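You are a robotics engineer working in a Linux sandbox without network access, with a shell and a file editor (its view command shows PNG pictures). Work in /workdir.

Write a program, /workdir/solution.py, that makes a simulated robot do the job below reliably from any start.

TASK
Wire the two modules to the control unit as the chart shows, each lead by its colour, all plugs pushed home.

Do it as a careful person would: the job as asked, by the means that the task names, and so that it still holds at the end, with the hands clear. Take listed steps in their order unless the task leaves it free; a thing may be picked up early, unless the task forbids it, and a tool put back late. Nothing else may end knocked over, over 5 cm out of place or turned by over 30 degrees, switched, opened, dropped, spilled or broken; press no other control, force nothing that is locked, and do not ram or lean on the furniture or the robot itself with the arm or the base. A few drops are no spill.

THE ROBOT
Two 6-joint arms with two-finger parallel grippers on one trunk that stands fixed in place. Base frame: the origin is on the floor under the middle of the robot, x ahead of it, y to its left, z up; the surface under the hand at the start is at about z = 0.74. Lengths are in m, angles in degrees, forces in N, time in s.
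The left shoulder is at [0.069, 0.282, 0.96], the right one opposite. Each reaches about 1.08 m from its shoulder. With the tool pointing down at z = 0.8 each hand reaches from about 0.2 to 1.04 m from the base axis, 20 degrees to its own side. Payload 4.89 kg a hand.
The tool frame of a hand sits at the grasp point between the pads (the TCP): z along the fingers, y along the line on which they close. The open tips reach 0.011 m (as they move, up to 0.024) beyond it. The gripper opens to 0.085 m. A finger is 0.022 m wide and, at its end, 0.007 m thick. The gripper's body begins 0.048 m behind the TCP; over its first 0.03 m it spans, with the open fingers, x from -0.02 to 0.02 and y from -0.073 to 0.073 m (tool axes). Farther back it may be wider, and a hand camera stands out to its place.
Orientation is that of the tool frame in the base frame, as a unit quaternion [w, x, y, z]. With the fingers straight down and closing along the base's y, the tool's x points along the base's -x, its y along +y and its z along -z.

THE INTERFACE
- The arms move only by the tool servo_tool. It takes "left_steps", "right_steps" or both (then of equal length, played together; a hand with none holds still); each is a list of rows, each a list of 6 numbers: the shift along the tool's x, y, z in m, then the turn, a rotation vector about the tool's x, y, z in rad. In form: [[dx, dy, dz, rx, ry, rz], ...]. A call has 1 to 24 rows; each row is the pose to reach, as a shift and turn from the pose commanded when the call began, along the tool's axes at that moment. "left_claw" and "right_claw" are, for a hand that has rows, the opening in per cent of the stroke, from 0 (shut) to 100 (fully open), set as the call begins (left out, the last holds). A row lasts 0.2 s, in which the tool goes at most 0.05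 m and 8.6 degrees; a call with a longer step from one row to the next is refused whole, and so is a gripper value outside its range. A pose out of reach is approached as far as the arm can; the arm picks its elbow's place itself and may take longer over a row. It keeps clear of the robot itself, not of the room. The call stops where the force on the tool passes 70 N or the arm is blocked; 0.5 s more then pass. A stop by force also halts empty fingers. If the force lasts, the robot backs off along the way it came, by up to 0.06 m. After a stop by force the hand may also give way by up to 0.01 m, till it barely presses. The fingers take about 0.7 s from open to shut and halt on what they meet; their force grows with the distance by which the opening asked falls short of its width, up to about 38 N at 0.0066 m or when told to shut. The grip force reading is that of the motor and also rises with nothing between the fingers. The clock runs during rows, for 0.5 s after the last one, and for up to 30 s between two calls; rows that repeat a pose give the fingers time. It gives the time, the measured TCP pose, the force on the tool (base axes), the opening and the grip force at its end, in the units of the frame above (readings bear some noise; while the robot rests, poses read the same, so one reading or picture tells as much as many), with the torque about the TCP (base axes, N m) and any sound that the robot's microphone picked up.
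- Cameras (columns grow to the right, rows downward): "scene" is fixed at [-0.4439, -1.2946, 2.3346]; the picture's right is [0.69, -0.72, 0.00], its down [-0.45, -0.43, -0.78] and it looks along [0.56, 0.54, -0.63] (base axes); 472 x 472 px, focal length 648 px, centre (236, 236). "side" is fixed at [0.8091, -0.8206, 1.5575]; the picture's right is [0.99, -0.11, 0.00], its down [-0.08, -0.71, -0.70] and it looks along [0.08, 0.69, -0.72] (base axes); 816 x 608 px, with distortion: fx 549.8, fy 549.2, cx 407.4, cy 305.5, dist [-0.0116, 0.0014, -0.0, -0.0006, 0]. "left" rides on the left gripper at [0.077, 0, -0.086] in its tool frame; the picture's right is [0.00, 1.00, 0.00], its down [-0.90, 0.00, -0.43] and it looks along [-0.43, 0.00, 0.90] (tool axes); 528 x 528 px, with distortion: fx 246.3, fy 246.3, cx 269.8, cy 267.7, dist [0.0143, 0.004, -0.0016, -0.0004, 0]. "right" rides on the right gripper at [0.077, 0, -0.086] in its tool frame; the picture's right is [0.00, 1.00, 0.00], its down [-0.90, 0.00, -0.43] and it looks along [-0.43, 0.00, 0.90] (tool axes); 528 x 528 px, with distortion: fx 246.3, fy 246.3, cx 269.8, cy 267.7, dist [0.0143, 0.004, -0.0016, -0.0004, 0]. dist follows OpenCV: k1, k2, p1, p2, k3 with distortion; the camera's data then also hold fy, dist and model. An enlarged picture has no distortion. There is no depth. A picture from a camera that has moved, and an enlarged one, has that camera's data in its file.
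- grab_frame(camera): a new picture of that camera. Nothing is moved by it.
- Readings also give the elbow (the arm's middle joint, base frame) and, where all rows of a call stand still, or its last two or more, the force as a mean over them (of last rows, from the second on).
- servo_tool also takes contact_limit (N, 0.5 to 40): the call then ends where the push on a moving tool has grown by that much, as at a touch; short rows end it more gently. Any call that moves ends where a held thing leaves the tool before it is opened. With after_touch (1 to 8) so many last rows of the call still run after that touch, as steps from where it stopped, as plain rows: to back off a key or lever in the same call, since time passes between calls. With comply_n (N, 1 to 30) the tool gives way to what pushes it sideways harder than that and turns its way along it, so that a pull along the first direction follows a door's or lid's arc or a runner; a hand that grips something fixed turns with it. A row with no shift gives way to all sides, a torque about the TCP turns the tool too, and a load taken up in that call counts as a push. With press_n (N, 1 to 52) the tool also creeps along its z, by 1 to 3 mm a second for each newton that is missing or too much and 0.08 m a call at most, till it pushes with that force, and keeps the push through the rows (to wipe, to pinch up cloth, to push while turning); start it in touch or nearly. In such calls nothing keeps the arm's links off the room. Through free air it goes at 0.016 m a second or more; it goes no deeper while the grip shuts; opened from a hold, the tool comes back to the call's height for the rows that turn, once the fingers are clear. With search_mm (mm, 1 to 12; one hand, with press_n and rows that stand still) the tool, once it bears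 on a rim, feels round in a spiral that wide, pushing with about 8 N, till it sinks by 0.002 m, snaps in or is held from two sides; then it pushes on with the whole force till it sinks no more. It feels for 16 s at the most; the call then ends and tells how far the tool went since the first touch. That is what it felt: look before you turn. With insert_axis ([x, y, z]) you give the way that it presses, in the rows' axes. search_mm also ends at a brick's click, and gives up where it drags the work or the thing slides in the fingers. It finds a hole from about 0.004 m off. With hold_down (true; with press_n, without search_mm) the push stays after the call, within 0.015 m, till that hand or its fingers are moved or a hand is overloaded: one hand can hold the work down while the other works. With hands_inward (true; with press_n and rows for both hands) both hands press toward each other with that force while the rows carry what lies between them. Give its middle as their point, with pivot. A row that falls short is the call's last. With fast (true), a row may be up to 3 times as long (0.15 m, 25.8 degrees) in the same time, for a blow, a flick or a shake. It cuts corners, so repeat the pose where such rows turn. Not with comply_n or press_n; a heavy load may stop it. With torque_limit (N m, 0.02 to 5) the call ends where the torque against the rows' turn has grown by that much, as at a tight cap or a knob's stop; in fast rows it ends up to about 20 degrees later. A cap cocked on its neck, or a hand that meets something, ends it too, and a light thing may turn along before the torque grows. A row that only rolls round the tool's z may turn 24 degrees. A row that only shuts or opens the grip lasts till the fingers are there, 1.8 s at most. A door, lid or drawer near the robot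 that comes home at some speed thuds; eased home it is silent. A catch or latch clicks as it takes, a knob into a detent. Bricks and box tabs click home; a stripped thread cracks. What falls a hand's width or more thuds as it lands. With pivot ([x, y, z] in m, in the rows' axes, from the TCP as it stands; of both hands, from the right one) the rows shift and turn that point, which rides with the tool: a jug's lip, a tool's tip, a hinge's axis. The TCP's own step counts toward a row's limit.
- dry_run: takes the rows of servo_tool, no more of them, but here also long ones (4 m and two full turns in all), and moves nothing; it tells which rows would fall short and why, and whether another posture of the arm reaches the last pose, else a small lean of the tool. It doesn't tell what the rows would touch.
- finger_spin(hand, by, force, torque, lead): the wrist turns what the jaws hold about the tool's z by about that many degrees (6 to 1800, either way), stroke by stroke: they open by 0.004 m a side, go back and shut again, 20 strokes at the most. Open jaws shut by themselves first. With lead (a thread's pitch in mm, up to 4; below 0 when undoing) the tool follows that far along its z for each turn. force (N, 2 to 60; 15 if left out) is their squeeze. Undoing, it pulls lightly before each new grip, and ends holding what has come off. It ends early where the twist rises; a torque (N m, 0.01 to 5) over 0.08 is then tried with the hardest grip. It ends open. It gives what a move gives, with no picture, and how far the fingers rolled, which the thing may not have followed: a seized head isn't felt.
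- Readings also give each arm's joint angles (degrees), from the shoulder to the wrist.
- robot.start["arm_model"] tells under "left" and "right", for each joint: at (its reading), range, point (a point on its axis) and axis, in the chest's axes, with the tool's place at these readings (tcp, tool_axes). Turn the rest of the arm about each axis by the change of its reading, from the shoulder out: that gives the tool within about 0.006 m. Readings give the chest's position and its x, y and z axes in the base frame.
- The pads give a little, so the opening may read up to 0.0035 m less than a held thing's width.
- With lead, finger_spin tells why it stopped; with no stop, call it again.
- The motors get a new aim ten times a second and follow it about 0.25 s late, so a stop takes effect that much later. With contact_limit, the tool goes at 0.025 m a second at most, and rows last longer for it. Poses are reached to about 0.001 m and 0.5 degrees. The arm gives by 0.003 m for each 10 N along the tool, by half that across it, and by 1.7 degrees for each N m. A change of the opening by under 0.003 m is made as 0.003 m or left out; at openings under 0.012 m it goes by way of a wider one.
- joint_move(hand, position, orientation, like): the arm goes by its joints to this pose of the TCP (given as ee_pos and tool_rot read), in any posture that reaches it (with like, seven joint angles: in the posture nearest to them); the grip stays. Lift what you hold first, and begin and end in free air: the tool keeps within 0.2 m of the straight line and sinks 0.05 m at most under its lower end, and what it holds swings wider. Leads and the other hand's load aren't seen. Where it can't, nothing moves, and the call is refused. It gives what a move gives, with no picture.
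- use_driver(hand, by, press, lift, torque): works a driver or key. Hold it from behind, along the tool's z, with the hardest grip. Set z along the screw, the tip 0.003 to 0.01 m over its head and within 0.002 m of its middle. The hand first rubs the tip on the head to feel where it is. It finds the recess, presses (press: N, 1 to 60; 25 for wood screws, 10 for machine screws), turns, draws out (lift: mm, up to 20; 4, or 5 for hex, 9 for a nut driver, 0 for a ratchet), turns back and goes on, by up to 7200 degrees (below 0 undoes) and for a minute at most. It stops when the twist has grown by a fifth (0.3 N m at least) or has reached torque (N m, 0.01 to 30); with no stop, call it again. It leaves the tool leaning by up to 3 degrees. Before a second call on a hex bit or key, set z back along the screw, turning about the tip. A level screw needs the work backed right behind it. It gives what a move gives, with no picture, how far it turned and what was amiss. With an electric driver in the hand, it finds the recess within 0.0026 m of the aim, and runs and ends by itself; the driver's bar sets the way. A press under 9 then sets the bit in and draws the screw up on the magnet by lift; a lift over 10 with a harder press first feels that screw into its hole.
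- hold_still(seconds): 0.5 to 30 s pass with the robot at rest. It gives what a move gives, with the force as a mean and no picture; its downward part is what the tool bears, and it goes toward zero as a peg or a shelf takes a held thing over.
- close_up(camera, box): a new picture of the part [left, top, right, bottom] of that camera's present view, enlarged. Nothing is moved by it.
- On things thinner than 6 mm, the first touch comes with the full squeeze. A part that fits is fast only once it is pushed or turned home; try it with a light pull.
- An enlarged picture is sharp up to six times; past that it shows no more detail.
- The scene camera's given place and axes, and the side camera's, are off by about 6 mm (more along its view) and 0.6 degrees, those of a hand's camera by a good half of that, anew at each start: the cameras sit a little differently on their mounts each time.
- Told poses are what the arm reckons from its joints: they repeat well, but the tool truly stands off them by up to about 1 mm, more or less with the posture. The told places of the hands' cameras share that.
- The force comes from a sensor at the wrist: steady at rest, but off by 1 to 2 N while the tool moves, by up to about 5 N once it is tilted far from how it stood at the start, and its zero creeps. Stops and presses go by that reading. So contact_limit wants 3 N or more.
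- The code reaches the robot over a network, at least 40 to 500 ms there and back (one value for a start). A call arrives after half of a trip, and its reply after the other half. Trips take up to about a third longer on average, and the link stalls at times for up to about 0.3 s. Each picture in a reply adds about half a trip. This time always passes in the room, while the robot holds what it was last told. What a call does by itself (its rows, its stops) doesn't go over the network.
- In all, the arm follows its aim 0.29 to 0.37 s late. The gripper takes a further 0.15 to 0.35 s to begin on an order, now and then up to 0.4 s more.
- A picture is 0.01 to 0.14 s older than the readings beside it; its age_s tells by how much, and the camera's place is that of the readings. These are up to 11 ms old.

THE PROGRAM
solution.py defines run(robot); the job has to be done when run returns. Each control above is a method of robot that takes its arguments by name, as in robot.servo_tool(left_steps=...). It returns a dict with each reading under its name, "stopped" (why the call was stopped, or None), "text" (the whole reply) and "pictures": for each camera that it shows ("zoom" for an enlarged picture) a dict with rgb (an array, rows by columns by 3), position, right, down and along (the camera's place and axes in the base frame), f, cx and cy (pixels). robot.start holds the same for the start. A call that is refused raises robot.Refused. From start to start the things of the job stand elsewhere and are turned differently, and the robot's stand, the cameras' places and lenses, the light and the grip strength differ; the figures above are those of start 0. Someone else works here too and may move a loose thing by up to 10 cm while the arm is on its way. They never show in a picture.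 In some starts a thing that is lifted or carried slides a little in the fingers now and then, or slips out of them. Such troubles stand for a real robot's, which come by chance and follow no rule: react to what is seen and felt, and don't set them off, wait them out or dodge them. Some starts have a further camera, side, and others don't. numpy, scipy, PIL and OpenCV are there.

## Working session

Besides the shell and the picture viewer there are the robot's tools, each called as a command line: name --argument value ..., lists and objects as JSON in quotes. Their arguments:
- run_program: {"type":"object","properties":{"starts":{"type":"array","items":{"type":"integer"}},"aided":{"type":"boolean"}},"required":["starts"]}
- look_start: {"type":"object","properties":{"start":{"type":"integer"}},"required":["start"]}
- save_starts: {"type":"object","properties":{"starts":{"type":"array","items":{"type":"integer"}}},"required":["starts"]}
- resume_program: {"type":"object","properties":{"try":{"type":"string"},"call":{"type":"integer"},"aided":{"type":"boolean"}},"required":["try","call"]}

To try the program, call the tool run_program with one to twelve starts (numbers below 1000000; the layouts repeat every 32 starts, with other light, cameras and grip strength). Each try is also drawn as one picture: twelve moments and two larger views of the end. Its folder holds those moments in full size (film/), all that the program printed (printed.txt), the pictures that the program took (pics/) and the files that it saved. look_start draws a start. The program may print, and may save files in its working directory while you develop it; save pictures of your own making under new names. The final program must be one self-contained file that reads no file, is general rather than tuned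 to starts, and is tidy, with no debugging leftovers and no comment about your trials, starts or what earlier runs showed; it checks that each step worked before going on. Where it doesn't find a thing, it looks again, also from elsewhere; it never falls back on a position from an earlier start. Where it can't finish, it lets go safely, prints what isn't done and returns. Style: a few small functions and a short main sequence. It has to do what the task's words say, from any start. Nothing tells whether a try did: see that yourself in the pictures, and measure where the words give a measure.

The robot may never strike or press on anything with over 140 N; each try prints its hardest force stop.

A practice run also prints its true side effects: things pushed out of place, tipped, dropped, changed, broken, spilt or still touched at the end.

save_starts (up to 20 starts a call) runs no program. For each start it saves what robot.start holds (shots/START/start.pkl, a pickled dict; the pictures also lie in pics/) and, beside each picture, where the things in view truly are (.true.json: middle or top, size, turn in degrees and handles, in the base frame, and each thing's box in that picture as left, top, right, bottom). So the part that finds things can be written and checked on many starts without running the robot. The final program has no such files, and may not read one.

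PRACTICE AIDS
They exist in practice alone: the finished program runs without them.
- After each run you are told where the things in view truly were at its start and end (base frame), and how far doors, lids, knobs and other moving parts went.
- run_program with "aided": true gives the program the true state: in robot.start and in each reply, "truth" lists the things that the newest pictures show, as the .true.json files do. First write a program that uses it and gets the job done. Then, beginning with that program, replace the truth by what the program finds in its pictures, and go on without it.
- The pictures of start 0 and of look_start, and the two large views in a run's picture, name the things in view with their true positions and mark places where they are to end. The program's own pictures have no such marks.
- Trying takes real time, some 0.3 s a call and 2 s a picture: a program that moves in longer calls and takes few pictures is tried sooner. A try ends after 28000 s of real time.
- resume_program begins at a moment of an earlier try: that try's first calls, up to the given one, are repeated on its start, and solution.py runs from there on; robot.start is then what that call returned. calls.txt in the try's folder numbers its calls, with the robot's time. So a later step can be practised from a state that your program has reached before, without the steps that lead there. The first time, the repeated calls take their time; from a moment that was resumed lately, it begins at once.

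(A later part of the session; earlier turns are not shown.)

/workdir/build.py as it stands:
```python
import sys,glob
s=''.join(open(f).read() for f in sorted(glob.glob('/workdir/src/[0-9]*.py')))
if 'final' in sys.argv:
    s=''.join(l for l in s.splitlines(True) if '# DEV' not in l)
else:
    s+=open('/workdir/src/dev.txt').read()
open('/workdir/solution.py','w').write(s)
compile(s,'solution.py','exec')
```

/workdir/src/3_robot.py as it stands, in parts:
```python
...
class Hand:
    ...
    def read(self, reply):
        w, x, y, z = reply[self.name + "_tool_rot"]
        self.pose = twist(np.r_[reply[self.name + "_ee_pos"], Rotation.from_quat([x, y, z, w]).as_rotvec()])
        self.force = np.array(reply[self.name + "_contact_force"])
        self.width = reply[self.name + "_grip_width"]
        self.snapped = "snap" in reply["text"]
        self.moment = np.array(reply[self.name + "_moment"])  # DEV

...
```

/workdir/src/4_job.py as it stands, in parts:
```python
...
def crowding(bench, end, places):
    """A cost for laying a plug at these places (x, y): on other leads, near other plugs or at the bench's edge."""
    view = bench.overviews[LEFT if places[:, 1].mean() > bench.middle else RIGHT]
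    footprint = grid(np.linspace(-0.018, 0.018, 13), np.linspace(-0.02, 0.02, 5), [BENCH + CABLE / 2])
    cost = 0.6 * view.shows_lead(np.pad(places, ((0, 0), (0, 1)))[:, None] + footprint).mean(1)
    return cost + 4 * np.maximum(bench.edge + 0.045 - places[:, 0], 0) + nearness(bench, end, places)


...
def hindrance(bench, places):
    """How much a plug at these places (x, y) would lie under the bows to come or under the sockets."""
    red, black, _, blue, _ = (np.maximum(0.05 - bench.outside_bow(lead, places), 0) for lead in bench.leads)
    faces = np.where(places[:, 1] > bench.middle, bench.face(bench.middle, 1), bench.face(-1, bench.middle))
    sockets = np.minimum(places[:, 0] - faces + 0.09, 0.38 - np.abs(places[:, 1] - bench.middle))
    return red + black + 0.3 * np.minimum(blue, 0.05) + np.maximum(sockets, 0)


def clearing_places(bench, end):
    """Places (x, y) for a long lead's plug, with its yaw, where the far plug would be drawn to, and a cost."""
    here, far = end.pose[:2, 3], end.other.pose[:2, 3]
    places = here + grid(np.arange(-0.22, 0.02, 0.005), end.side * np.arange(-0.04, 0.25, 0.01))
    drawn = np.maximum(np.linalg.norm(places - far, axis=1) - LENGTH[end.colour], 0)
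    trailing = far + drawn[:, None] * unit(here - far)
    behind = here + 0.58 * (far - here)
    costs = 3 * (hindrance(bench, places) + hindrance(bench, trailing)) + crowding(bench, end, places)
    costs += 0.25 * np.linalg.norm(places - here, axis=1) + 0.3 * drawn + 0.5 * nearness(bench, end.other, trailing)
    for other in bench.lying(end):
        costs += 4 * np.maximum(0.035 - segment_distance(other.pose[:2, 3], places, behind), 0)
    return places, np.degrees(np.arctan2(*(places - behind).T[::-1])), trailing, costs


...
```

View /workdir/tmp/m1.png

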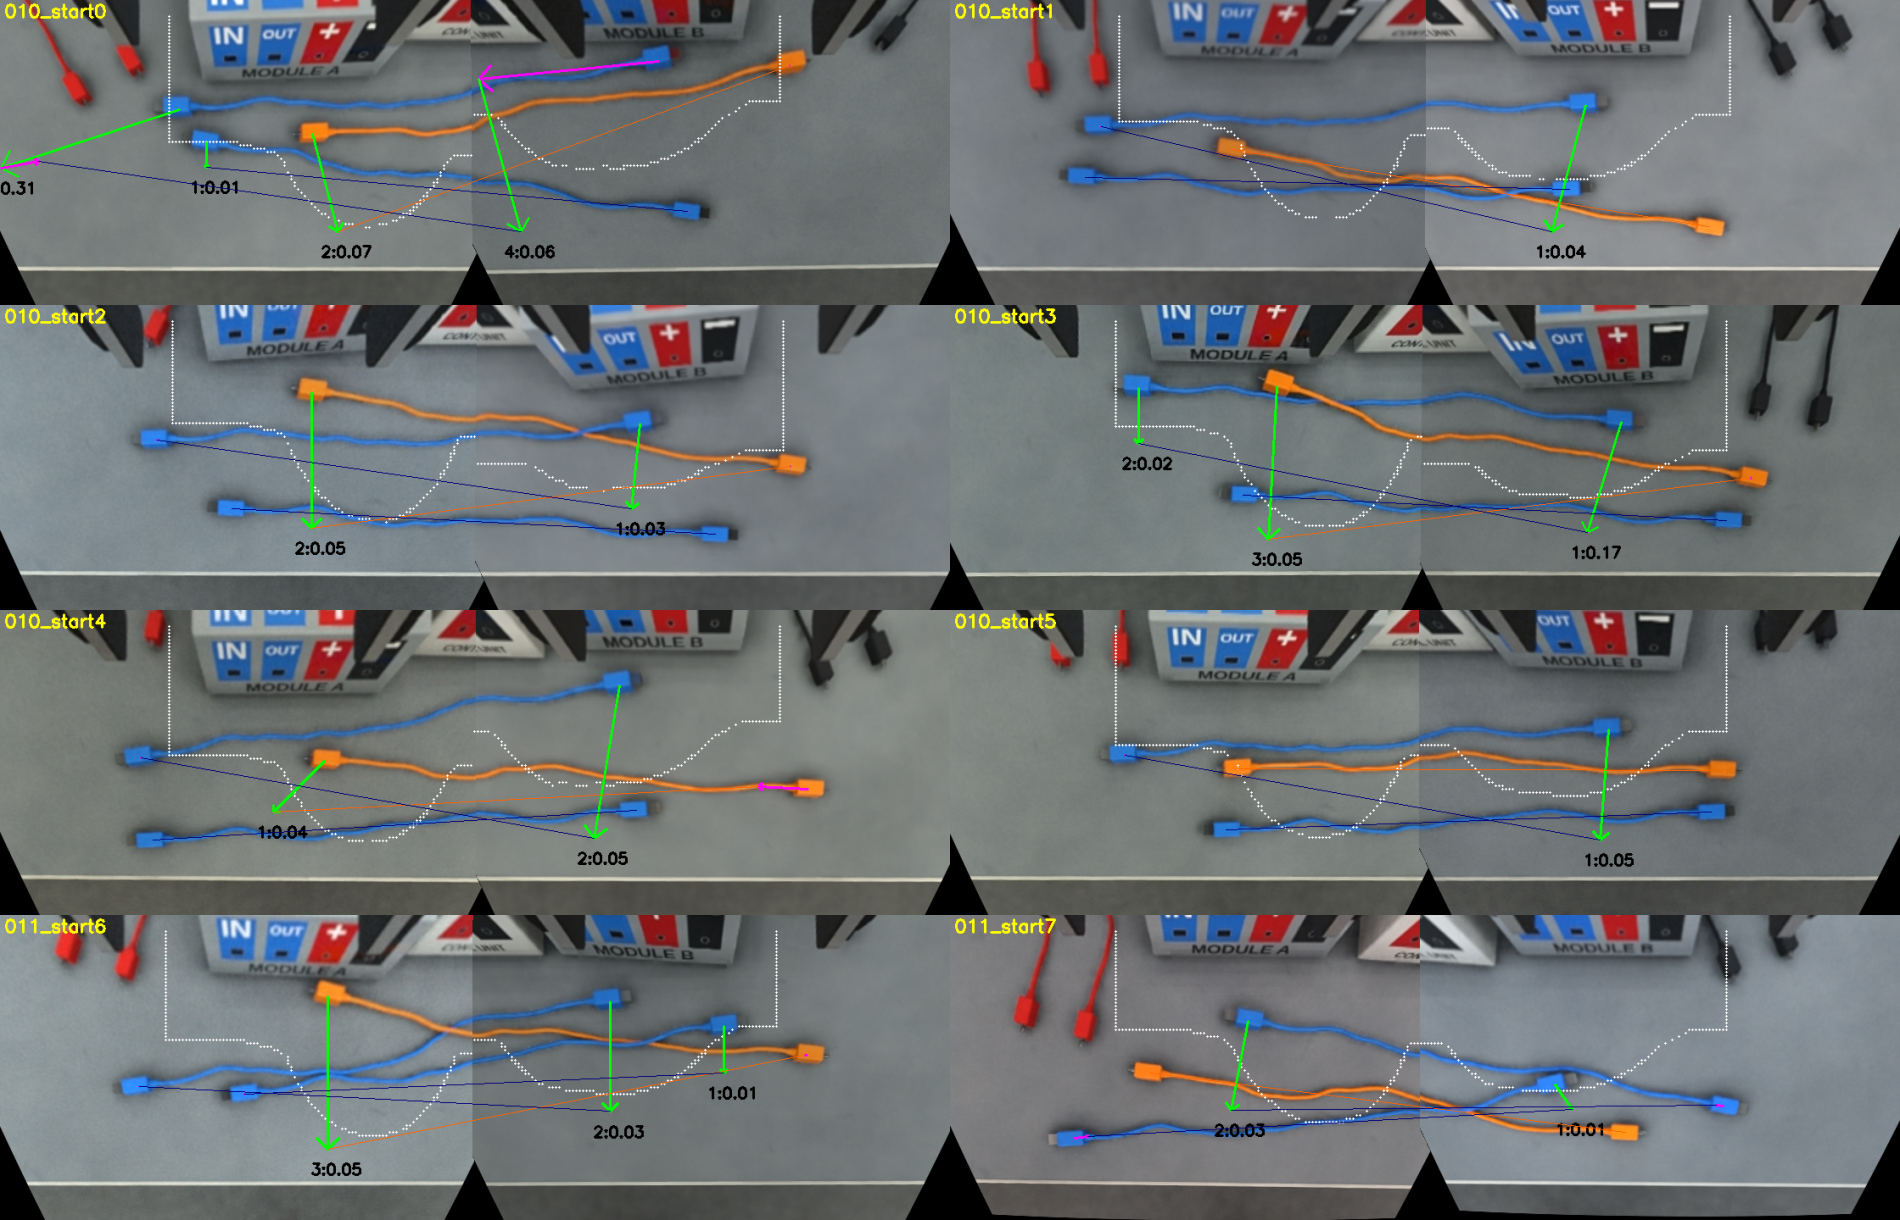

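View /workdir/tmp/m.png

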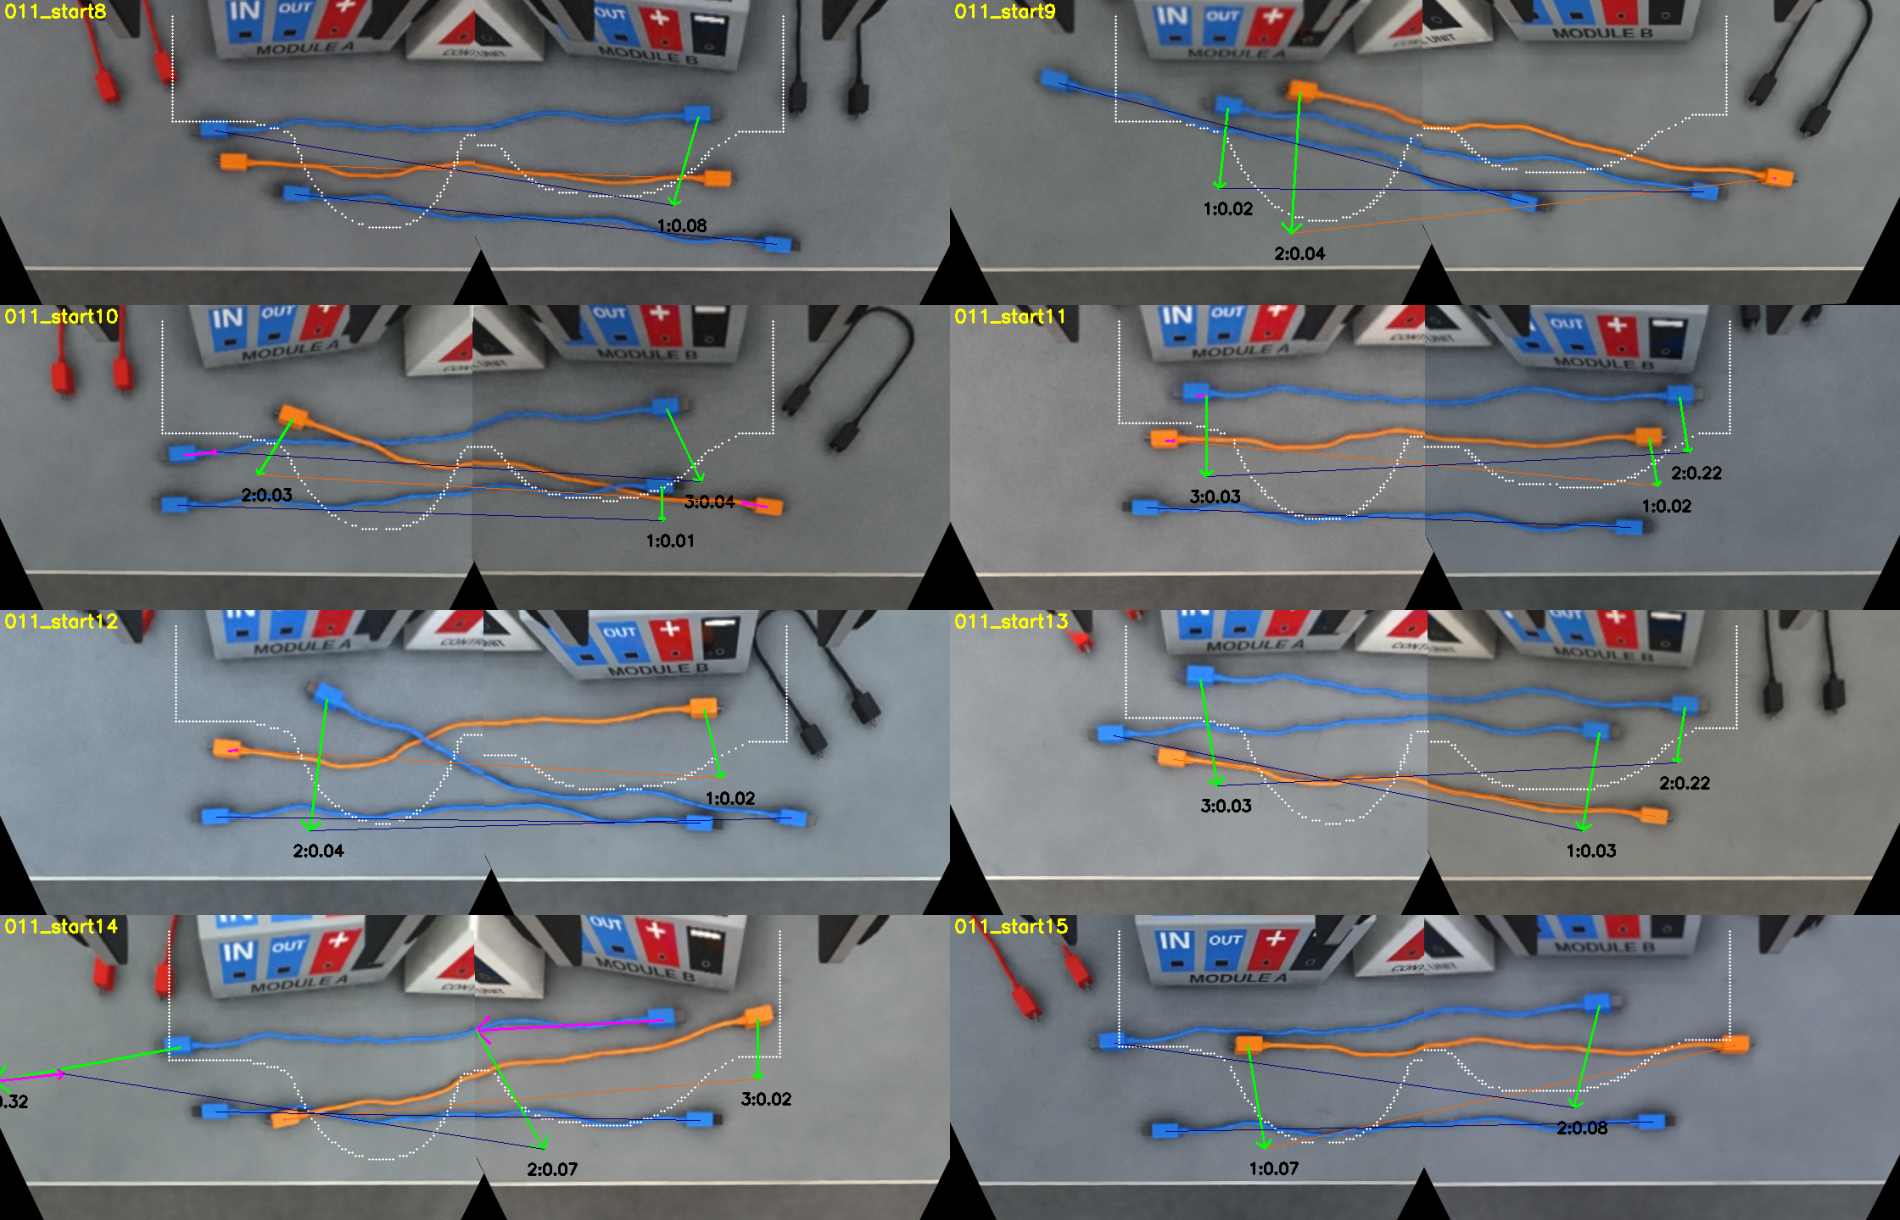

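```bash
cd /workdir && python3 - <<'E'
p='src/4_job.py'
s=open(p).read()
old='''    costs = 3 * (hindrance(bench, places) + hindrance(bench, trailing)) + crowding(bench, end, places)
'''
new='''    worse = np.maximum(hindrance(bench, trailing) - hindrance(bench, far[None]), 0)
    costs = 3 * (hindrance(bench, places) + worse) + crowding(bench, end, places)
'''
assert old in s
open(p,'w').write(s.replace(old,new))
E
python3 build.py; python3 tmp/plan.py runs/010_start0 runs/011_start14 >/dev/null
```

```text
(no output)
```

run_program --starts '[41,46,39,32,34,35,37,38,40,44,45,43]' --aided true

```text
start 41: the program ran to its end; ended at 845 s after 415 calls; force stops 0; side effects: none; picture: runs/012_start41/film.png
truly, at the start (base frame, m): red lead middle [1.018, 0.529, 0.744]; red plug middle [0.917, 0.536, 0.748], turned 106.0 degrees; red plug middle [0.936, 0.468, 0.748], turned 106.0 degrees; blue lead middle [0.743, 0.05, 0.743]; blue plug middle [0.791, 0.332, 0.748], turned -10.0 degrees; blue plug middle [0.694, -0.233, 0.748], turned 170.0 degrees; black lead middle [0.875, -0.378, 0.744]; black plug middle [0.811, -0.299, 0.748], turned 59.0 degrees; black plug middle [0.775, -0.359, 0.748], turned 59.0 degrees; blue lead middle [0.751, 0.25, 0.743]; blue plug middle [0.821, 0.528, 0.748], turned -14.0 degrees; blue plug middle [0.682, -0.028, 0.748], turned 166.0 degrees; orange lead middle [0.758, -0.034, 0.743]; orange plug middle [0.808, 0.246, 0.748], turned -10.0 degrees; orange plug middle [0.71, -0.315, 0.748], turned 170.0 degrees
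truly, at the end (base frame, m): red lead middle [0.751, 0.22, 0.764]; red plug middle [0.847, 0.15, 0.783], turned -88.0 degrees; red plug middle [0.831, 0.298, 0.783], turned -89.0 degrees; blue lead middle [0.735, 0.142, 0.761]; blue plug middle [0.833, 0.343, 0.783], turned -90.0 degrees; blue plug middle [0.856, -0.05, 0.783], turned -91.0 degrees; black lead middle [0.781, -0.069, 0.77]; black plug middle [0.855, -0.184, 0.783], turned -92.0 degrees; black plug middle [0.854, 0.049, 0.783], turned -85.0 degrees; blue lead middle [0.711, 0.237, 0.759]; blue plug middle [0.834, 0.388, 0.783], turned -90.0 degrees; blue plug middle [0.852, 0.1, 0.783], turned -86.0 degrees; orange lead middle [0.735, 0.061, 0.758]; orange plug middle [0.83, 0.253, 0.783], turned -91.0 degrees; orange plug middle [0.855, -0.14, 0.783], turned -90.0 degrees
the right hand was caught on its way #415 real time 18:37:57 1579 {servo_tool: 1430, grab_frame: 30, close_up: 76}

start 46: the program ran to its end; ended at 910 s after 447 calls; force stops 0; side effects: none; picture: runs/012_start46/film.png
truly, at the start (base frame, m): red lead middle [0.936, 0.391, 0.744]; red plug middle [0.846, 0.437, 0.748], turned 83.0 degrees; red plug middle [0.837, 0.367, 0.748], turned 83.0 degrees; blue lead middle [0.779, 0.067, 0.743]; blue plug middle [0.762, 0.352, 0.748], turned 3.0 degrees; blue plug middle [0.794, -0.22, 0.748], turned -177.0 degrees; black lead middle [1.026, -0.385, 0.744]; black plug middle [0.928, -0.413, 0.748], turned 126.0 degrees; black plug middle [0.969, -0.469, 0.748], turned 126.0 degrees; blue lead middle [0.682, 0.024, 0.743]; blue plug middle [0.687, 0.311, 0.748], turned 1.0 degrees; blue plug middle [0.677, -0.262, 0.748], turned 179.0 degrees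; orange lead middle [0.736, -0.05, 0.743]; orange plug middle [0.679, 0.229, 0.748], turned 13.0 degrees; orange plug middle [0.795, -0.328, 0.748], turned -168.0 degrees; first string module middle [0.928, 0.223, 0.786], turned -84.0 degrees
truly, at the end (base frame, m): red lead middle [0.735, 0.127, 0.765]; red plug middle [0.822, 0.055, 0.783], turned -93.0 degrees; red plug middle [0.826, 0.196, 0.783], turned -87.0 degrees; blue lead middle [0.716, 0.048, 0.759]; blue plug middle [0.825, 0.241, 0.783], turned -87.0 degrees; blue plug middle [0.842, -0.133, 0.783], turned -99.0 degrees; black lead middle [0.741, -0.151, 0.767]; black plug middle [0.817, -0.266, 0.783], turned -101.0 degrees; black plug middle [0.818, -0.045, 0.783], turned -90.0 degrees; blue lead middle [0.687, 0.145, 0.758]; blue plug middle [0.823, 0.286, 0.783], turned -88.0 degrees; blue plug middle [0.822, 0.005, 0.783], turned -91.0 degrees; orange lead middle [0.71, -0.029, 0.759]; orange plug middle [0.828, 0.151, 0.783], turned -87.0 degrees; orange plug middle [0.825, -0.222, 0.783], turned -100.0 degrees
stopped in row 4 (left hand): the held thing left the tool; the commanded pose is now the measured one
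the blue plug for A IN slipped out #447 real time 18:38:41 1646 {servo_tool: 1491, grab_frame: 30, close_up: 80}

start 39: the program ran to its end; ended at 908 s after 402 calls; force stops 0; side effects: none; picture: runs/012_start39/film.png
truly, at the start (base frame, m): red lead middle [0.887, 0.408, 0.744]; red plug middle [0.801, 0.462, 0.748], turned 77.0 degrees; red plug middle [0.786, 0.394, 0.748], turned 77.0 degrees; blue lead middle [0.747, -0.074, 0.743]; blue plug middle [0.795, 0.208, 0.748], turned -10.0 degrees; blue plug middle [0.696, -0.357, 0.748], turned 170.0 degrees; black lead middle [0.963, -0.355, 0.744]; black plug middle [0.861, -0.36, 0.748], turned 113.0 degrees; black plug middle [0.888, -0.424, 0.748], turned 113.0 degrees; blue lead middle [0.679, 0.123, 0.744]; blue plug middle [0.656, 0.409, 0.748], turned 4.0 degrees; blue plug middle [0.72, -0.16, 0.748], turned -166.0 degrees; orange lead middle [0.699, 0.039, 0.743]; orange plug middle [0.733, 0.321, 0.748], turned -7.0 degrees; orange plug middle [0.665, -0.242, 0.748], turned 177.0 degrees
truly, at the end (base frame, m): red lead middle [0.767, 0.12, 0.763]; red plug middle [0.854, 0.043, 0.783], turned -93.0 degrees; red plug middle [0.854, 0.194, 0.782], turned -88.0 degrees; blue lead middle [0.747, 0.039, 0.761]; blue plug middle [0.856, 0.24, 0.783], turned -90.0 degrees; blue plug middle [0.856, -0.15, 0.783], turned -91.0 degrees; black lead middle [0.804, -0.179, 0.773]; black plug middle [0.855, -0.284, 0.783], turned -92.0 degrees; black plug middle [0.85, -0.057, 0.783], turned -91.0 degrees; blue lead middle [0.72, 0.142, 0.759]; blue plug middle [0.857, 0.285, 0.783], turned -90.0 degrees; blue plug middle [0.853, -0.006, 0.783], turned -94.0 degrees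; orange lead middle [0.746, -0.036, 0.758]; orange plug middle [0.855, 0.15, 0.783], turned -90.0 degrees; orange plug middle [0.855, -0.24, 0.783], turned -90.0 degrees
 #402 real time 18:38:14 1546 {servo_tool: 1391, grab_frame: 28, close_up: 83}

start 32: the program ran to its end; ended at 766 s after 398 calls; force stops 0; side effects: none; picture: runs/012_start32/film.png
truly, at the start (base frame, m): red lead middle [0.912, 0.479, 0.744]; red plug middle [0.811, 0.463, 0.748], turned 119.0 degrees; red plug middle [0.846, 0.402, 0.748], turned 119.0 degrees; blue lead middle [0.81, 0.064, 0.743]; blue plug middle [0.79, 0.349, 0.748], turned 2.0 degrees; blue plug middle [0.847, -0.22, 0.748], turned -170.0 degrees; black lead middle [0.97, -0.521, 0.744]; black plug middle [0.917, -0.434, 0.748], turned 52.0 degrees; black plug middle [0.873, -0.489, 0.748], turned 52.0 degrees; blue lead middle [0.71, 0.032, 0.743]; blue plug middle [0.751, 0.316, 0.748], turned -10.0 degrees; blue plug middle [0.671, -0.252, 0.748], turned 172.0 degrees; orange lead middle [0.794, -0.091, 0.743]; orange plug middle [0.761, 0.191, 0.748], turned 3.0 degrees; orange plug middle [0.84, -0.372, 0.748], turned -170.0 degrees
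truly, at the end (base frame, m): red lead middle [0.745, 0.112, 0.768]; red plug middle [0.855, 0.05, 0.783], turned -90.0 degrees; red plug middle [0.811, 0.195, 0.783], turned -87.0 degrees; blue lead middle [0.723, 0.038, 0.758]; blue plug middle [0.811, 0.24, 0.783], turned -87.0 degrees; blue plug middle [0.856, -0.15, 0.783], turned -90.0 degrees; black lead middle [0.782, -0.167, 0.77]; black plug middle [0.854, -0.284, 0.783], turned -93.0 degrees; black plug middle [0.855, -0.051, 0.783], turned -88.0 degrees; blue lead middle [0.7, 0.131, 0.759]; blue plug middle [0.81, 0.285, 0.783], turned -88.0 degrees; blue plug middle [0.857, 0.0, 0.783], turned -90.0 degrees; orange lead middle [0.725, -0.051, 0.759]; orange plug middle [0.812, 0.15, 0.783], turned -88.0 degrees; orange plug middle [0.855, -0.24, 0.783], turned -90.0 degrees
 #398 real time 18:38:17 1494 {servo_tool: 1348, grab_frame: 30, close_up: 67}

start 34: the program ran to its end; ended at 760 s after 394 calls; force stops 0; side effects: none; picture: runs/012_start34/film.png
truly, at the start (base frame, m): red lead middle [0.989, 0.462, 0.744]; red plug middle [0.919, 0.535, 0.748], turned 63.0 degrees; red plug middle [0.888, 0.472, 0.748], turned 63.0 degrees; blue lead middle [0.764, 0.189, 0.744]; blue plug middle [0.76, 0.475, 0.748], turned 2.0 degrees; blue plug middle [0.779, -0.097, 0.748], turned -171.0 degrees; black lead middle [1.034, -0.4, 0.744]; black plug middle [0.97, -0.32, 0.748], turned 59.0 degrees; black plug middle [0.934, -0.38, 0.748], turned 59.0 degrees; blue lead middle [0.664, 0.102, 0.743]; blue plug middle [0.68, 0.388, 0.748], turned -3.0 degrees; blue plug middle [0.649, -0.184, 0.748], turned 177.0 degrees; orange lead middle [0.772, 0.012, 0.743];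 orange plug middle [0.816, 0.294, 0.748], turned -8.0 degrees; orange plug middle [0.729, -0.27, 0.748], turned 171.0 degrees
truly, at the end (base frame, m): red lead middle [0.796, 0.228, 0.77]; red plug middle [0.855, 0.15, 0.783], turned -91.0 degrees; red plug middle [0.844, 0.29, 0.783], turned -86.0 degrees; blue lead middle [0.719, 0.131, 0.757]; blue plug middle [0.842, 0.335, 0.783], turned -85.0 degrees; blue plug middle [0.806, -0.052, 0.783], turned -85.0 degrees; black lead middle [0.766, -0.065, 0.772]; black plug middle [0.817, -0.186, 0.783], turned -87.0 degrees; black plug middle [0.855, 0.049, 0.783], turned -89.0 degrees; blue lead middle [0.712, 0.233, 0.759]; blue plug middle [0.839, 0.38, 0.783], turned -86.0 degrees; blue plug middle [0.857, 0.1, 0.783], turned -90.0 degrees; orange lead middle [0.723, 0.048, 0.758]; orange plug middle [0.847, 0.245, 0.783], turned -85.0 degrees; orange plug middle [0.813, -0.142, 0.783], turned -85.0 degrees
 #394 real time 18:37:56 1383 {servo_tool: 1262, grab_frame: 23, close_up: 60}

start 35: the program ran to its end; ended at 1493 s after 832 calls; force stops 0; side effects: ws link1 lead a on the floor; ws link1 lead b on the floor; picture: runs/012_start35/film.png
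truly, at the start (base frame, m): red lead middle [1.036, 0.441, 0.744]; red plug middle [0.935, 0.439, 0.748], turned 111.0 degrees; red plug middle [0.96, 0.374, 0.748], turned 111.0 degrees; blue lead middle [0.805, 0.044, 0.743]; blue plug middle [0.82, 0.33, 0.748], turned -4.0 degrees; blue plug middle [0.78, -0.241, 0.748], turned 175.0 degrees; black lead middle [0.892, -0.452, 0.744]; black plug middle [0.805, -0.4, 0.748], turned 79.0 degrees; black plug middle [0.791, -0.469, 0.748], turned 79.0 degrees; blue lead middle [0.68, -0.077, 0.743]; blue plug middle [0.695, 0.209, 0.748], turned -3.0 degrees; blue plug middle [0.666, -0.363, 0.748], turned 177.0 degrees; orange lead middle [0.758, -0.109, 0.743]; orange plug middle [0.823, 0.167, 0.748], turned -18.0 degrees; orange plug middle [0.715, -0.39, 0.748], turned 168.0 degrees; second string module middle [0.923, -0.217, 0.786], turned -87.0 degrees
truly, at the end (base frame, m): red lead middle [0.751, 0.115, 0.765]; red plug middle [0.845, 0.043, 0.783], turned -90.0 degrees; red plug middle [0.833, 0.19, 0.783], turned -91.0 degrees; blue lead middle [0.682, 0.162, 0.006]; blue plug middle [0.515, 0.118, 0.009], turned 125.0 degrees; blue plug middle [0.584, 0.072, 0.008], turned 105.0 degrees; black lead middle [0.757, -0.169, 0.772]; black plug middle [0.811, -0.289, 0.783], turned -90.0 degrees; black plug middle [0.846, -0.058, 0.783], turned -88.0 degrees; blue lead middle [0.712, 0.043, 0.758]; blue plug middle [0.836, 0.235, 0.783], turned -90.0 degrees; blue plug middle [0.806, -0.155, 0.783], turned -88.0 degrees; orange lead middle [0.716, -0.048, 0.757]; orange plug middle [0.832, 0.145, 0.783], turned -91.0 degrees; orange plug middle [0.81, -0.246, 0.783], turned -87.0 degrees
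the blue plug for A IN isn't seen
the blue plug for unit LINK isn't seen
the blue plug for unit LINK isn't seen
the blue plug for unit LINK isn't seen
Not done: the blue plug for A IN isn't home.
Not done: the blue plug for unit LINK isn't home. #832 real time 18:38:41 2551 {servo_tool: 2274, grab_frame: 143, close_up: 57}

start 37: the program ran to its end; ended at 837 s after 380 calls; force stops 0; side effects: none; picture: runs/012_start37/film.png
truly, at the start (base frame, m): red lead middle [0.963, 0.39, 0.744]; red plug middle [0.868, 0.425, 0.748], turned 90.0 degrees; red plug middle [0.868, 0.355, 0.748], turned 90.0 degrees; blue lead middle [0.764, 0.068, 0.743]; blue plug middle [0.748, 0.354, 0.748], turned 3.0 degrees; blue plug middle [0.778, -0.219, 0.748], turned -177.0 degrees; black lead middle [0.986, -0.423, 0.744]; black plug middle [0.887, -0.398, 0.748], turned 96.0 degrees; black plug middle [0.894, -0.468, 0.748], turned 96.0 degrees; blue lead middle [0.671, -0.051, 0.743]; blue plug middle [0.661, 0.236, 0.748], turned 2.0 degrees; blue plug middle [0.681, -0.337, 0.748], turned -178.0 degrees; orange lead middle [0.737, -0.063, 0.743]; orange plug middle [0.732, 0.222, 0.748], turned 4.0 degrees; orange plug middle [0.73, -0.347, 0.748], turned 177.0 degrees; second string module middle [0.948, -0.206, 0.786], turned -92.0 degrees
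truly, at the end (base frame, m): red lead middle [0.748, 0.111, 0.768]; red plug middle [0.856, 0.05, 0.783], turned -91.0 degrees; red plug middle [0.817, 0.189, 0.783], turned -91.0 degrees; blue lead middle [0.713, 0.052, 0.758]; blue plug middle [0.82, 0.234, 0.783], turned -91.0 degrees; blue plug middle [0.837, -0.134, 0.783], turned -92.0 degrees; black lead middle [0.766, -0.155, 0.77]; black plug middle [0.831, -0.268, 0.783], turned -93.0 degrees; black plug middle [0.855, -0.051, 0.783], turned -89.0 degrees; blue lead middle [0.703, 0.135, 0.76]; blue plug middle [0.821, 0.279, 0.783], turned -91.0 degrees; blue plug middle [0.857, 0.0, 0.783], turned -90.0 degrees; orange lead middle [0.709, -0.043, 0.758]; orange plug middle [0.816, 0.144, 0.783], turned -91.0 degrees; orange plug middle [0.833, -0.224, 0.783], turned -92.0 degrees
the left hand was caught on its way
the left hand was caught on its way
stopped in row 3 (left hand): the held thing left the tool; the commanded pose is now the measured one
the blue plug for A IN slipped out #380 real time 18:37:56 1453 {servo_tool: 1314, grab_frame: 26, close_up: 77}

start 38: the program ran to its end; ended at 887 s after 446 calls; force stops 0; side effects: none; picture: runs/012_start38/film.png
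truly, at the start (base frame, m): red lead middle [0.959, 0.412, 0.744]; red plug middle [0.877, 0.472, 0.748], turned 73.0 degrees; red plug middle [0.857, 0.405, 0.748], turned 73.0 degrees; blue lead middle [0.761, 0.115, 0.743]; blue plug middle [0.717, 0.395, 0.748], turned 8.0 degrees; blue plug middle [0.817, -0.163, 0.748], turned -174.0 degrees; black lead middle [1.004, -0.466, 0.744]; black plug middle [0.943, -0.384, 0.748], turned 56.0 degrees; black plug middle [0.905, -0.442, 0.748], turned 56.0 degrees; blue lead middle [0.747, -0.011, 0.744]; blue plug middle [0.709, 0.273, 0.748], turned 8.0 degrees; blue plug middle [0.787, -0.295, 0.748], turned -172.0 degrees; orange lead middle [0.778, -0.107, 0.744]; orange plug middle [0.823, 0.173, 0.748], turned -14.0 degrees; orange plug middle [0.754, -0.391, 0.748], turned 173.0 degrees
truly, at the end (base frame, m): red lead middle [0.754, 0.116, 0.766]; red plug middle [0.855, 0.05, 0.783], turned -91.0 degrees; red plug middle [0.831, 0.19, 0.783], turned -91.0 degrees; blue lead middle [0.728, 0.049, 0.758]; blue plug middle [0.836, 0.235, 0.783], turned -93.0 degrees; blue plug middle [0.856, -0.136, 0.783], turned -94.0 degrees; black lead middle [0.772, -0.157, 0.769]; black plug middle [0.845, -0.27, 0.783], turned -96.0 degrees; black plug middle [0.855, -0.051, 0.783], turned -89.0 degrees; blue lead middle [0.714, 0.13, 0.759]; blue plug middle [0.838, 0.28, 0.783], turned -93.0 degrees; blue plug middle [0.856, 0.0, 0.783], turned -90.0 degrees; orange lead middle [0.724, -0.038, 0.759]; orange plug middle [0.829, 0.145, 0.783], turned -93.0 degrees; orange plug middle [0.848, -0.226, 0.783], turned -94.0 degrees
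the fingers didn't close squarely on the red plug for A +
the left hand was caught on its way
the blue plug for A IN isn't in its socket #446 real time 18:37:53 1770 {servo_tool: 1612, grab_frame: 30, close_up: 78}

start 40: the program ran to its end; ended at 685 s after 351 calls; force stops 0; side effects: none; picture: runs/012_start40/film.png
truly, at the start (base frame, m): red lead middle [0.914, 0.331, 0.744]; red plug middle [0.812, 0.333, 0.748], turned 109.0 degrees; red plug middle [0.835, 0.267, 0.748], turned 109.0 degrees; blue lead middle [0.774, -0.074, 0.743]; blue plug middle [0.764, 0.212, 0.748], turned 2.0 degrees; blue plug middle [0.782, -0.36, 0.748], turned -178.0 degrees; black lead middle [0.897, -0.512, 0.744]; black plug middle [0.802, -0.474, 0.748], turned 88.0 degrees; black plug middle [0.8, -0.544, 0.748], turned 88.0 degrees; blue lead middle [0.662, -0.166, 0.743]; blue plug middle [0.691, 0.119, 0.748], turned -6.0 degrees; blue plug middle [0.633, -0.451, 0.748], turned 174.0 degrees; orange lead middle [0.717, -0.096, 0.743]; orange plug middle [0.727, 0.188, 0.748], turned -2.0 degrees; orange plug middle [0.708, -0.381, 0.748], turned 178.0 degrees
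truly, at the end (base frame, m): red lead middle [0.746, 0.019, 0.763]; red plug middle [0.834, -0.046, 0.783], turned -90.0 degrees; red plug middle [0.838, 0.085, 0.783], turned -87.0 degrees; blue lead middle [0.703, 0.017, 0.757]; blue plug middle [0.835, 0.175, 0.783], turned -87.0 degrees; blue plug middle [0.836, -0.096, 0.783], turned -89.0 degrees; black lead middle [0.752, -0.253, 0.768]; black plug middle [0.822, -0.369, 0.783], turned -99.0 degrees; black plug middle [0.834, -0.147, 0.783], turned -88.0 degrees; blue lead middle [0.722, -0.05, 0.759]; blue plug middle [0.837, 0.13, 0.783], turned -87.0 degrees; blue plug middle [0.839, -0.235, 0.783], turned -96.0 degrees; orange lead middle [0.717, -0.134, 0.759]; orange plug middle [0.84, 0.04, 0.783], turned -87.0 degrees; orange plug middle [0.827, -0.325, 0.783], turned -96.0 degrees
 #351 real time 18:38:39 1326 {servo_tool: 1207, grab_frame: 20, close_up: 64}

start 44: the program ran to its end; ended at 706 s after 370 calls; force stops 0; side effects: none; picture: runs/012_start44/film.png
truly, at the start (base frame, m): red lead middle [1.007, 0.431, 0.744]; red plug middle [0.934, 0.502, 0.748], turned 66.0 degrees; red plug middle [0.906, 0.438, 0.748], turned 66.0 degrees; blue lead middle [0.723, -0.043, 0.744]; blue plug middle [0.814, 0.225, 0.748], turned -27.0 degrees; blue plug middle [0.675, -0.323, 0.748], turned 171.0 degrees; black lead middle [0.865, -0.329, 0.744]; black plug middle [0.765, -0.347, 0.748], turned 121.0 degrees; black plug middle [0.801, -0.408, 0.748], turned 121.0 degrees; blue lead middle [0.681, 0.068, 0.743]; blue plug middle [0.676, 0.355, 0.748], turned 3.0 degrees; blue plug middle [0.669, -0.218, 0.748], turned 175.0 degrees; orange lead middle [0.771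, 0.06, 0.743]; orange plug middle [0.753, 0.34, 0.748], turned -6.0 degrees; orange plug middle [0.801, -0.221, 0.748], turned -178.0 degrees; first string module middle [0.965, 0.26, 0.786], turned -86.0 degrees
truly, at the end (base frame, m): red lead middle [0.763, 0.162, 0.765]; red plug middle [0.855, 0.1, 0.783], turned -90.0 degrees; red plug middle [0.851, 0.23, 0.783], turned -85.0 degrees; blue lead middle [0.722, 0.085, 0.758]; blue plug middle [0.85, 0.275, 0.783], turned -86.0 degrees; blue plug middle [0.824, -0.105, 0.783], turned -88.0 degrees; black lead middle [0.771, -0.116, 0.773]; black plug middle [0.828, -0.239, 0.783], turned -90.0 degrees; black plug middle [0.855, -0.001, 0.783], turned -89.0 degrees; blue lead middle [0.715, 0.18, 0.759]; blue plug middle [0.847, 0.32, 0.783], turned -86.0 degrees; blue plug middle [0.857, 0.05, 0.783], turned -90.0 degrees; orange lead middle [0.729, -0.005, 0.758]; orange plug middle [0.854, 0.185, 0.783], turned -86.0 degrees; orange plug middle [0.826, -0.195, 0.783], turned -88.0 degrees
 #370 real time 18:38:37 1287 {servo_tool: 1170, grab_frame: 21, close_up: 55}

start 45: the program ran to its end; ended at 712 s after 392 calls; force stops 0; side effects: none; picture: runs/012_start45/film.png
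truly, at the start (base frame, m): red lead middle [0.984, 0.437, 0.744]; red plug middle [0.885, 0.415, 0.748], turned 123.0 degrees; red plug middle [0.923, 0.356, 0.748], turned 123.0 degrees; blue lead middle [0.821, -0.01, 0.743]; blue plug middle [0.837, 0.276, 0.748], turned -3.0 degrees; blue plug middle [0.803, -0.296, 0.748], turned 177.0 degrees; black lead middle [0.909, -0.426, 0.744]; black plug middle [0.812, -0.396, 0.748], turned 93.0 degrees; black plug middle [0.816, -0.466, 0.748], turned 93.0 degrees; blue lead middle [0.781, 0.091, 0.743]; blue plug middle [0.771, 0.377, 0.748], turned 3.0 degrees; blue plug middle [0.774, -0.196, 0.748], turned 175.0 degrees; orange lead middle [0.709, 0.024, 0.743]; orange plug middle [0.744, 0.307, 0.748], turned -7.0 degrees; orange plug middle [0.677, -0.259, 0.748], turned 173.0 degrees; second string module middle [0.957, -0.211, 0.786], turned -94.0 degrees
truly, at the end (base frame, m): red lead middle [0.762, 0.124, 0.765]; red plug middle [0.854, 0.061, 0.783], turned -93.0 degrees; red plug middle [0.852, 0.189, 0.782], turned -86.0 degrees; blue lead middle [0.734, 0.036, 0.762]; blue plug middle [0.853, 0.234, 0.783], turned -88.0 degrees; blue plug middle [0.848, -0.135, 0.783], turned -94.0 degrees; black lead middle [0.769, -0.15, 0.77]; black plug middle [0.836, -0.269, 0.783], turned -96.0 degrees; black plug middle [0.849, -0.039, 0.783], turned -91.0 degrees; blue lead middle [0.715, 0.141, 0.758]; blue plug middle [0.851, 0.279, 0.783], turned -88.0 degrees; blue plug middle [0.853, 0.011, 0.783], turned -92.0 degrees; orange lead middle [0.732, -0.029, 0.762]; orange plug middle [0.854, 0.144, 0.783], turned -88.0 degrees; orange plug middle [0.84, -0.225, 0.783], turned -94.0 degrees
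 #392 real time 18:38:17 1434 {servo_tool: 1298, grab_frame: 25, close_up: 65}

start 43: the program ran to its end; ended at 698 s after 375 calls; force stops 0; side effects: none; picture: runs/012_start43/film.png
truly, at the start (base frame, m): red lead middle [1.035, 0.38, 0.744]; red plug middle [0.946, 0.428, 0.748], turned 82.0 degrees; red plug middle [0.936, 0.359, 0.748], turned 82.0 degrees; blue lead middle [0.812, -0.017, 0.743]; blue plug middle [0.812, 0.27, 0.748], turned 0.0 degrees; blue plug middle [0.81, -0.303, 0.748], turned 180.0 degrees; black lead middle [1.007, -0.409, 0.744]; black plug middle [0.908, -0.383, 0.748], turned 96.0 degrees; black plug middle [0.915, -0.453, 0.748], turned 96.0 degrees; blue lead middle [0.67, 0.041, 0.743]; blue plug middle [0.681, 0.328, 0.748], turned -2.0 degrees; blue plug middle [0.659, -0.245, 0.748], turned 178.0 degrees; orange lead middle [0.76, 0.019, 0.743]; orange plug middle [0.76, 0.304, 0.748], turned 0.0 degrees; orange plug middle [0.762, -0.265, 0.748], turned -180.0 degrees
truly, at the end (base frame, m): red lead middle [0.759, 0.118, 0.766]; red plug middle [0.856, 0.05, 0.783], turned -90.0 degrees; red plug middle [0.841, 0.194, 0.783], turned -86.0 degrees; blue lead middle [0.725, 0.048, 0.759]; blue plug middle [0.841, 0.239, 0.783], turned -87.0 degrees; blue plug middle [0.831, -0.149, 0.783], turned -93.0 degrees; black lead middle [0.766, -0.161, 0.772]; black plug middle [0.823, -0.283, 0.783], turned -94.0 degrees; black plug middle [0.855, -0.051, 0.783], turned -89.0 degrees; blue lead middle [0.712, 0.136, 0.759]; blue plug middle [0.838, 0.284, 0.783], turned -86.0 degrees; blue plug middle [0.857, 0.0, 0.783], turned -90.0 degrees; orange lead middle [0.725, -0.045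, 0.758]; orange plug middle [0.844, 0.149, 0.783], turned -87.0 degrees; orange plug middle [0.825, -0.239, 0.783], turned -93.0 degrees
 #375 real time 18:38:14 1335 {servo_tool: 1209, grab_frame: 24, close_up: 59}
```

```bash
cd /workdir; grep -n "CAUGHT\|taut\|uncover\|cables\|pinched\|pull_in\|HEARD\|^[a-z]" runs/012_start*/log.txt | grep -v "isn't seen" | sed 's/runs.012_//; s/log.txt:[0-9]*://' | cut -c1-170
```

```text
start32/#260   cables {blue: np.int64(0), red: np.int64(0), orange: np.int64(0), black: np.int64(17)}
start32/#268   taut True slack 0.029 went 0.0144 [ 0.  -2.7 -1. ] [0.7 3.1 0.5]
start34/#261   taut True slack 0.0154 went 0.0146 [-0.3 -1.4  0.3] [0.6 2.1 0. ]
start35/#258   taut True slack 0.0036 went 0.009 [-0.3 -2.  -0.6] [0.9 2.1 0. ]
start35/#312   pull_in blue plug for unit LINK [624.0 33.2 743.0|-153 0 0]
start35/#315   pinched 0.0032 [-0.6 -0.0 0.1|-0 -0 0]
start35/#333   pull_in blue plug for unit LINK [624.0 55.2 743.0|-150 0 0]
start35/#336   pinched 0.0032 [-0.1 -0.1 -0.4|0 0 -0]
start35/#337    CAUGHT right [ 1.1  4.4 -1.9] 4 9
start35/the right hand was caught on its way
start35/#370   pull_in blue plug for unit LINK [624.0 83.7 743.0|-150 0 0]
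start35/#373   pinched 0.0036 [0.2 -0.0 0.0|0 0 -0]
start35/#374    CAUGHT right [ 0.5  4.1 -2.2] 4 9
start35/the right hand was caught on its way
start35/#411   pull_in blue plug for unit LINK [624.0 74.7 743.0|-170 0 0]
start35/#416   pinched 0.0036 [-0.0 0.0 -0.4|0 -0 0]
start35/#428   cables {blue: np.int64(0), red: np.int64(192), orange: np.int64(0), black: np.int64(0)}
start35/#428   uncover blue plug for unit LINK -0.026
start35/#433   pinched 0.0 [0.3 -0.6 -10.5|-0 -0 -0]
start35/stopped in row 2 (left hand): the held thing left the tool; the commanded pose is now the measured one
start35/#442   cables {blue: np.int64(0), red: np.int64(92), orange: np.int64(0), black: np.int64(1)}
start35/#442   uncover blue plug for unit LINK -0.042
start35/#447   pinched 0.0036 [-0.1 0.2 -3.8|-0 0 0]
start35/#449    HEARD heard: thud, thud
start35/the blue plug for unit LINK isn't where it was
start37/#221   taut True slack 0.0073 went 0.0137 [-0.2 -3.4  0.6] [ 0.3  2.9 -0.2]
start37/#277    CAUGHT left [-0.2 -6.1  0.5] 3 6
start37/the left hand was caught on its way
start37/#279    CAUGHT left [ 0.1 -6.7 -0.2] 3 7
start37/the left hand was caught on its way
start37/stopped in row 3 (left hand): the held thing left the tool; the commanded pose is now the measured one
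start37/the blue plug for A IN slipped out
start38/the fingers didn't close squarely on the red plug for A +
start38/#267   taut True slack 0.0098 went 0.0152 [-0.2 -2.2 -0.4] [-0.5  2.6 -0.3]
start38/#317    CAUGHT left [ 0.5 -4.3 -0.2] 4 6
start38/the left hand was caught on its way
start38/the blue plug for A IN isn't in its socket
start39/#197   cables {blue: np.int64(1), red: np.int64(0), orange: np.int64(0), black: np.int64(0)}
start39/#269   taut True slack 0.0085 went 0.0138 [ 0.8 -3.   0.1] [ 0.   3.6 -0.1]
start40/#218   taut True slack 0.003 went 0.0096 [ 0.2 -2.  -0.6] [ 0.1  3.1 -1.2]
start41/#253    CAUGHT right [ 1.4  4.6 -1.2] 3 8
start41/the right hand was caught on its way
start41/#287   taut True slack 0.0092 went 0.0141 [ 1.1 -2.8 -1.7] [-0.3  2.  -0.8]
start43/#251   taut True slack 0.0147 went 0.0175 [ 0.1 -3.  -0.2] [-1.1  3.  -1.4]
start44/#238   taut True slack 0.0055 went 0.01 [-0.5 -3.1  0.8] [ 0.   2.5 -0.9]
start45/#258   taut True slack 0.0196 went 0.014 [ 0.3 -5.2  0.6] [ 0.1  2.4 -1.2]
start46/stopped in row 4 (left hand): the held thing left the tool; the commanded pose is now the measured one
start46/the blue plug for A IN slipped out
start46/#227   cables {blue: np.int64(0), red: np.int64(0), orange: np.int64(0), black: np.int64(1)}
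start46/#272   taut True slack 0.0089 went 0.0148 [-0.1 -2.8 -0.4] [1.  2.3 0.2]
```

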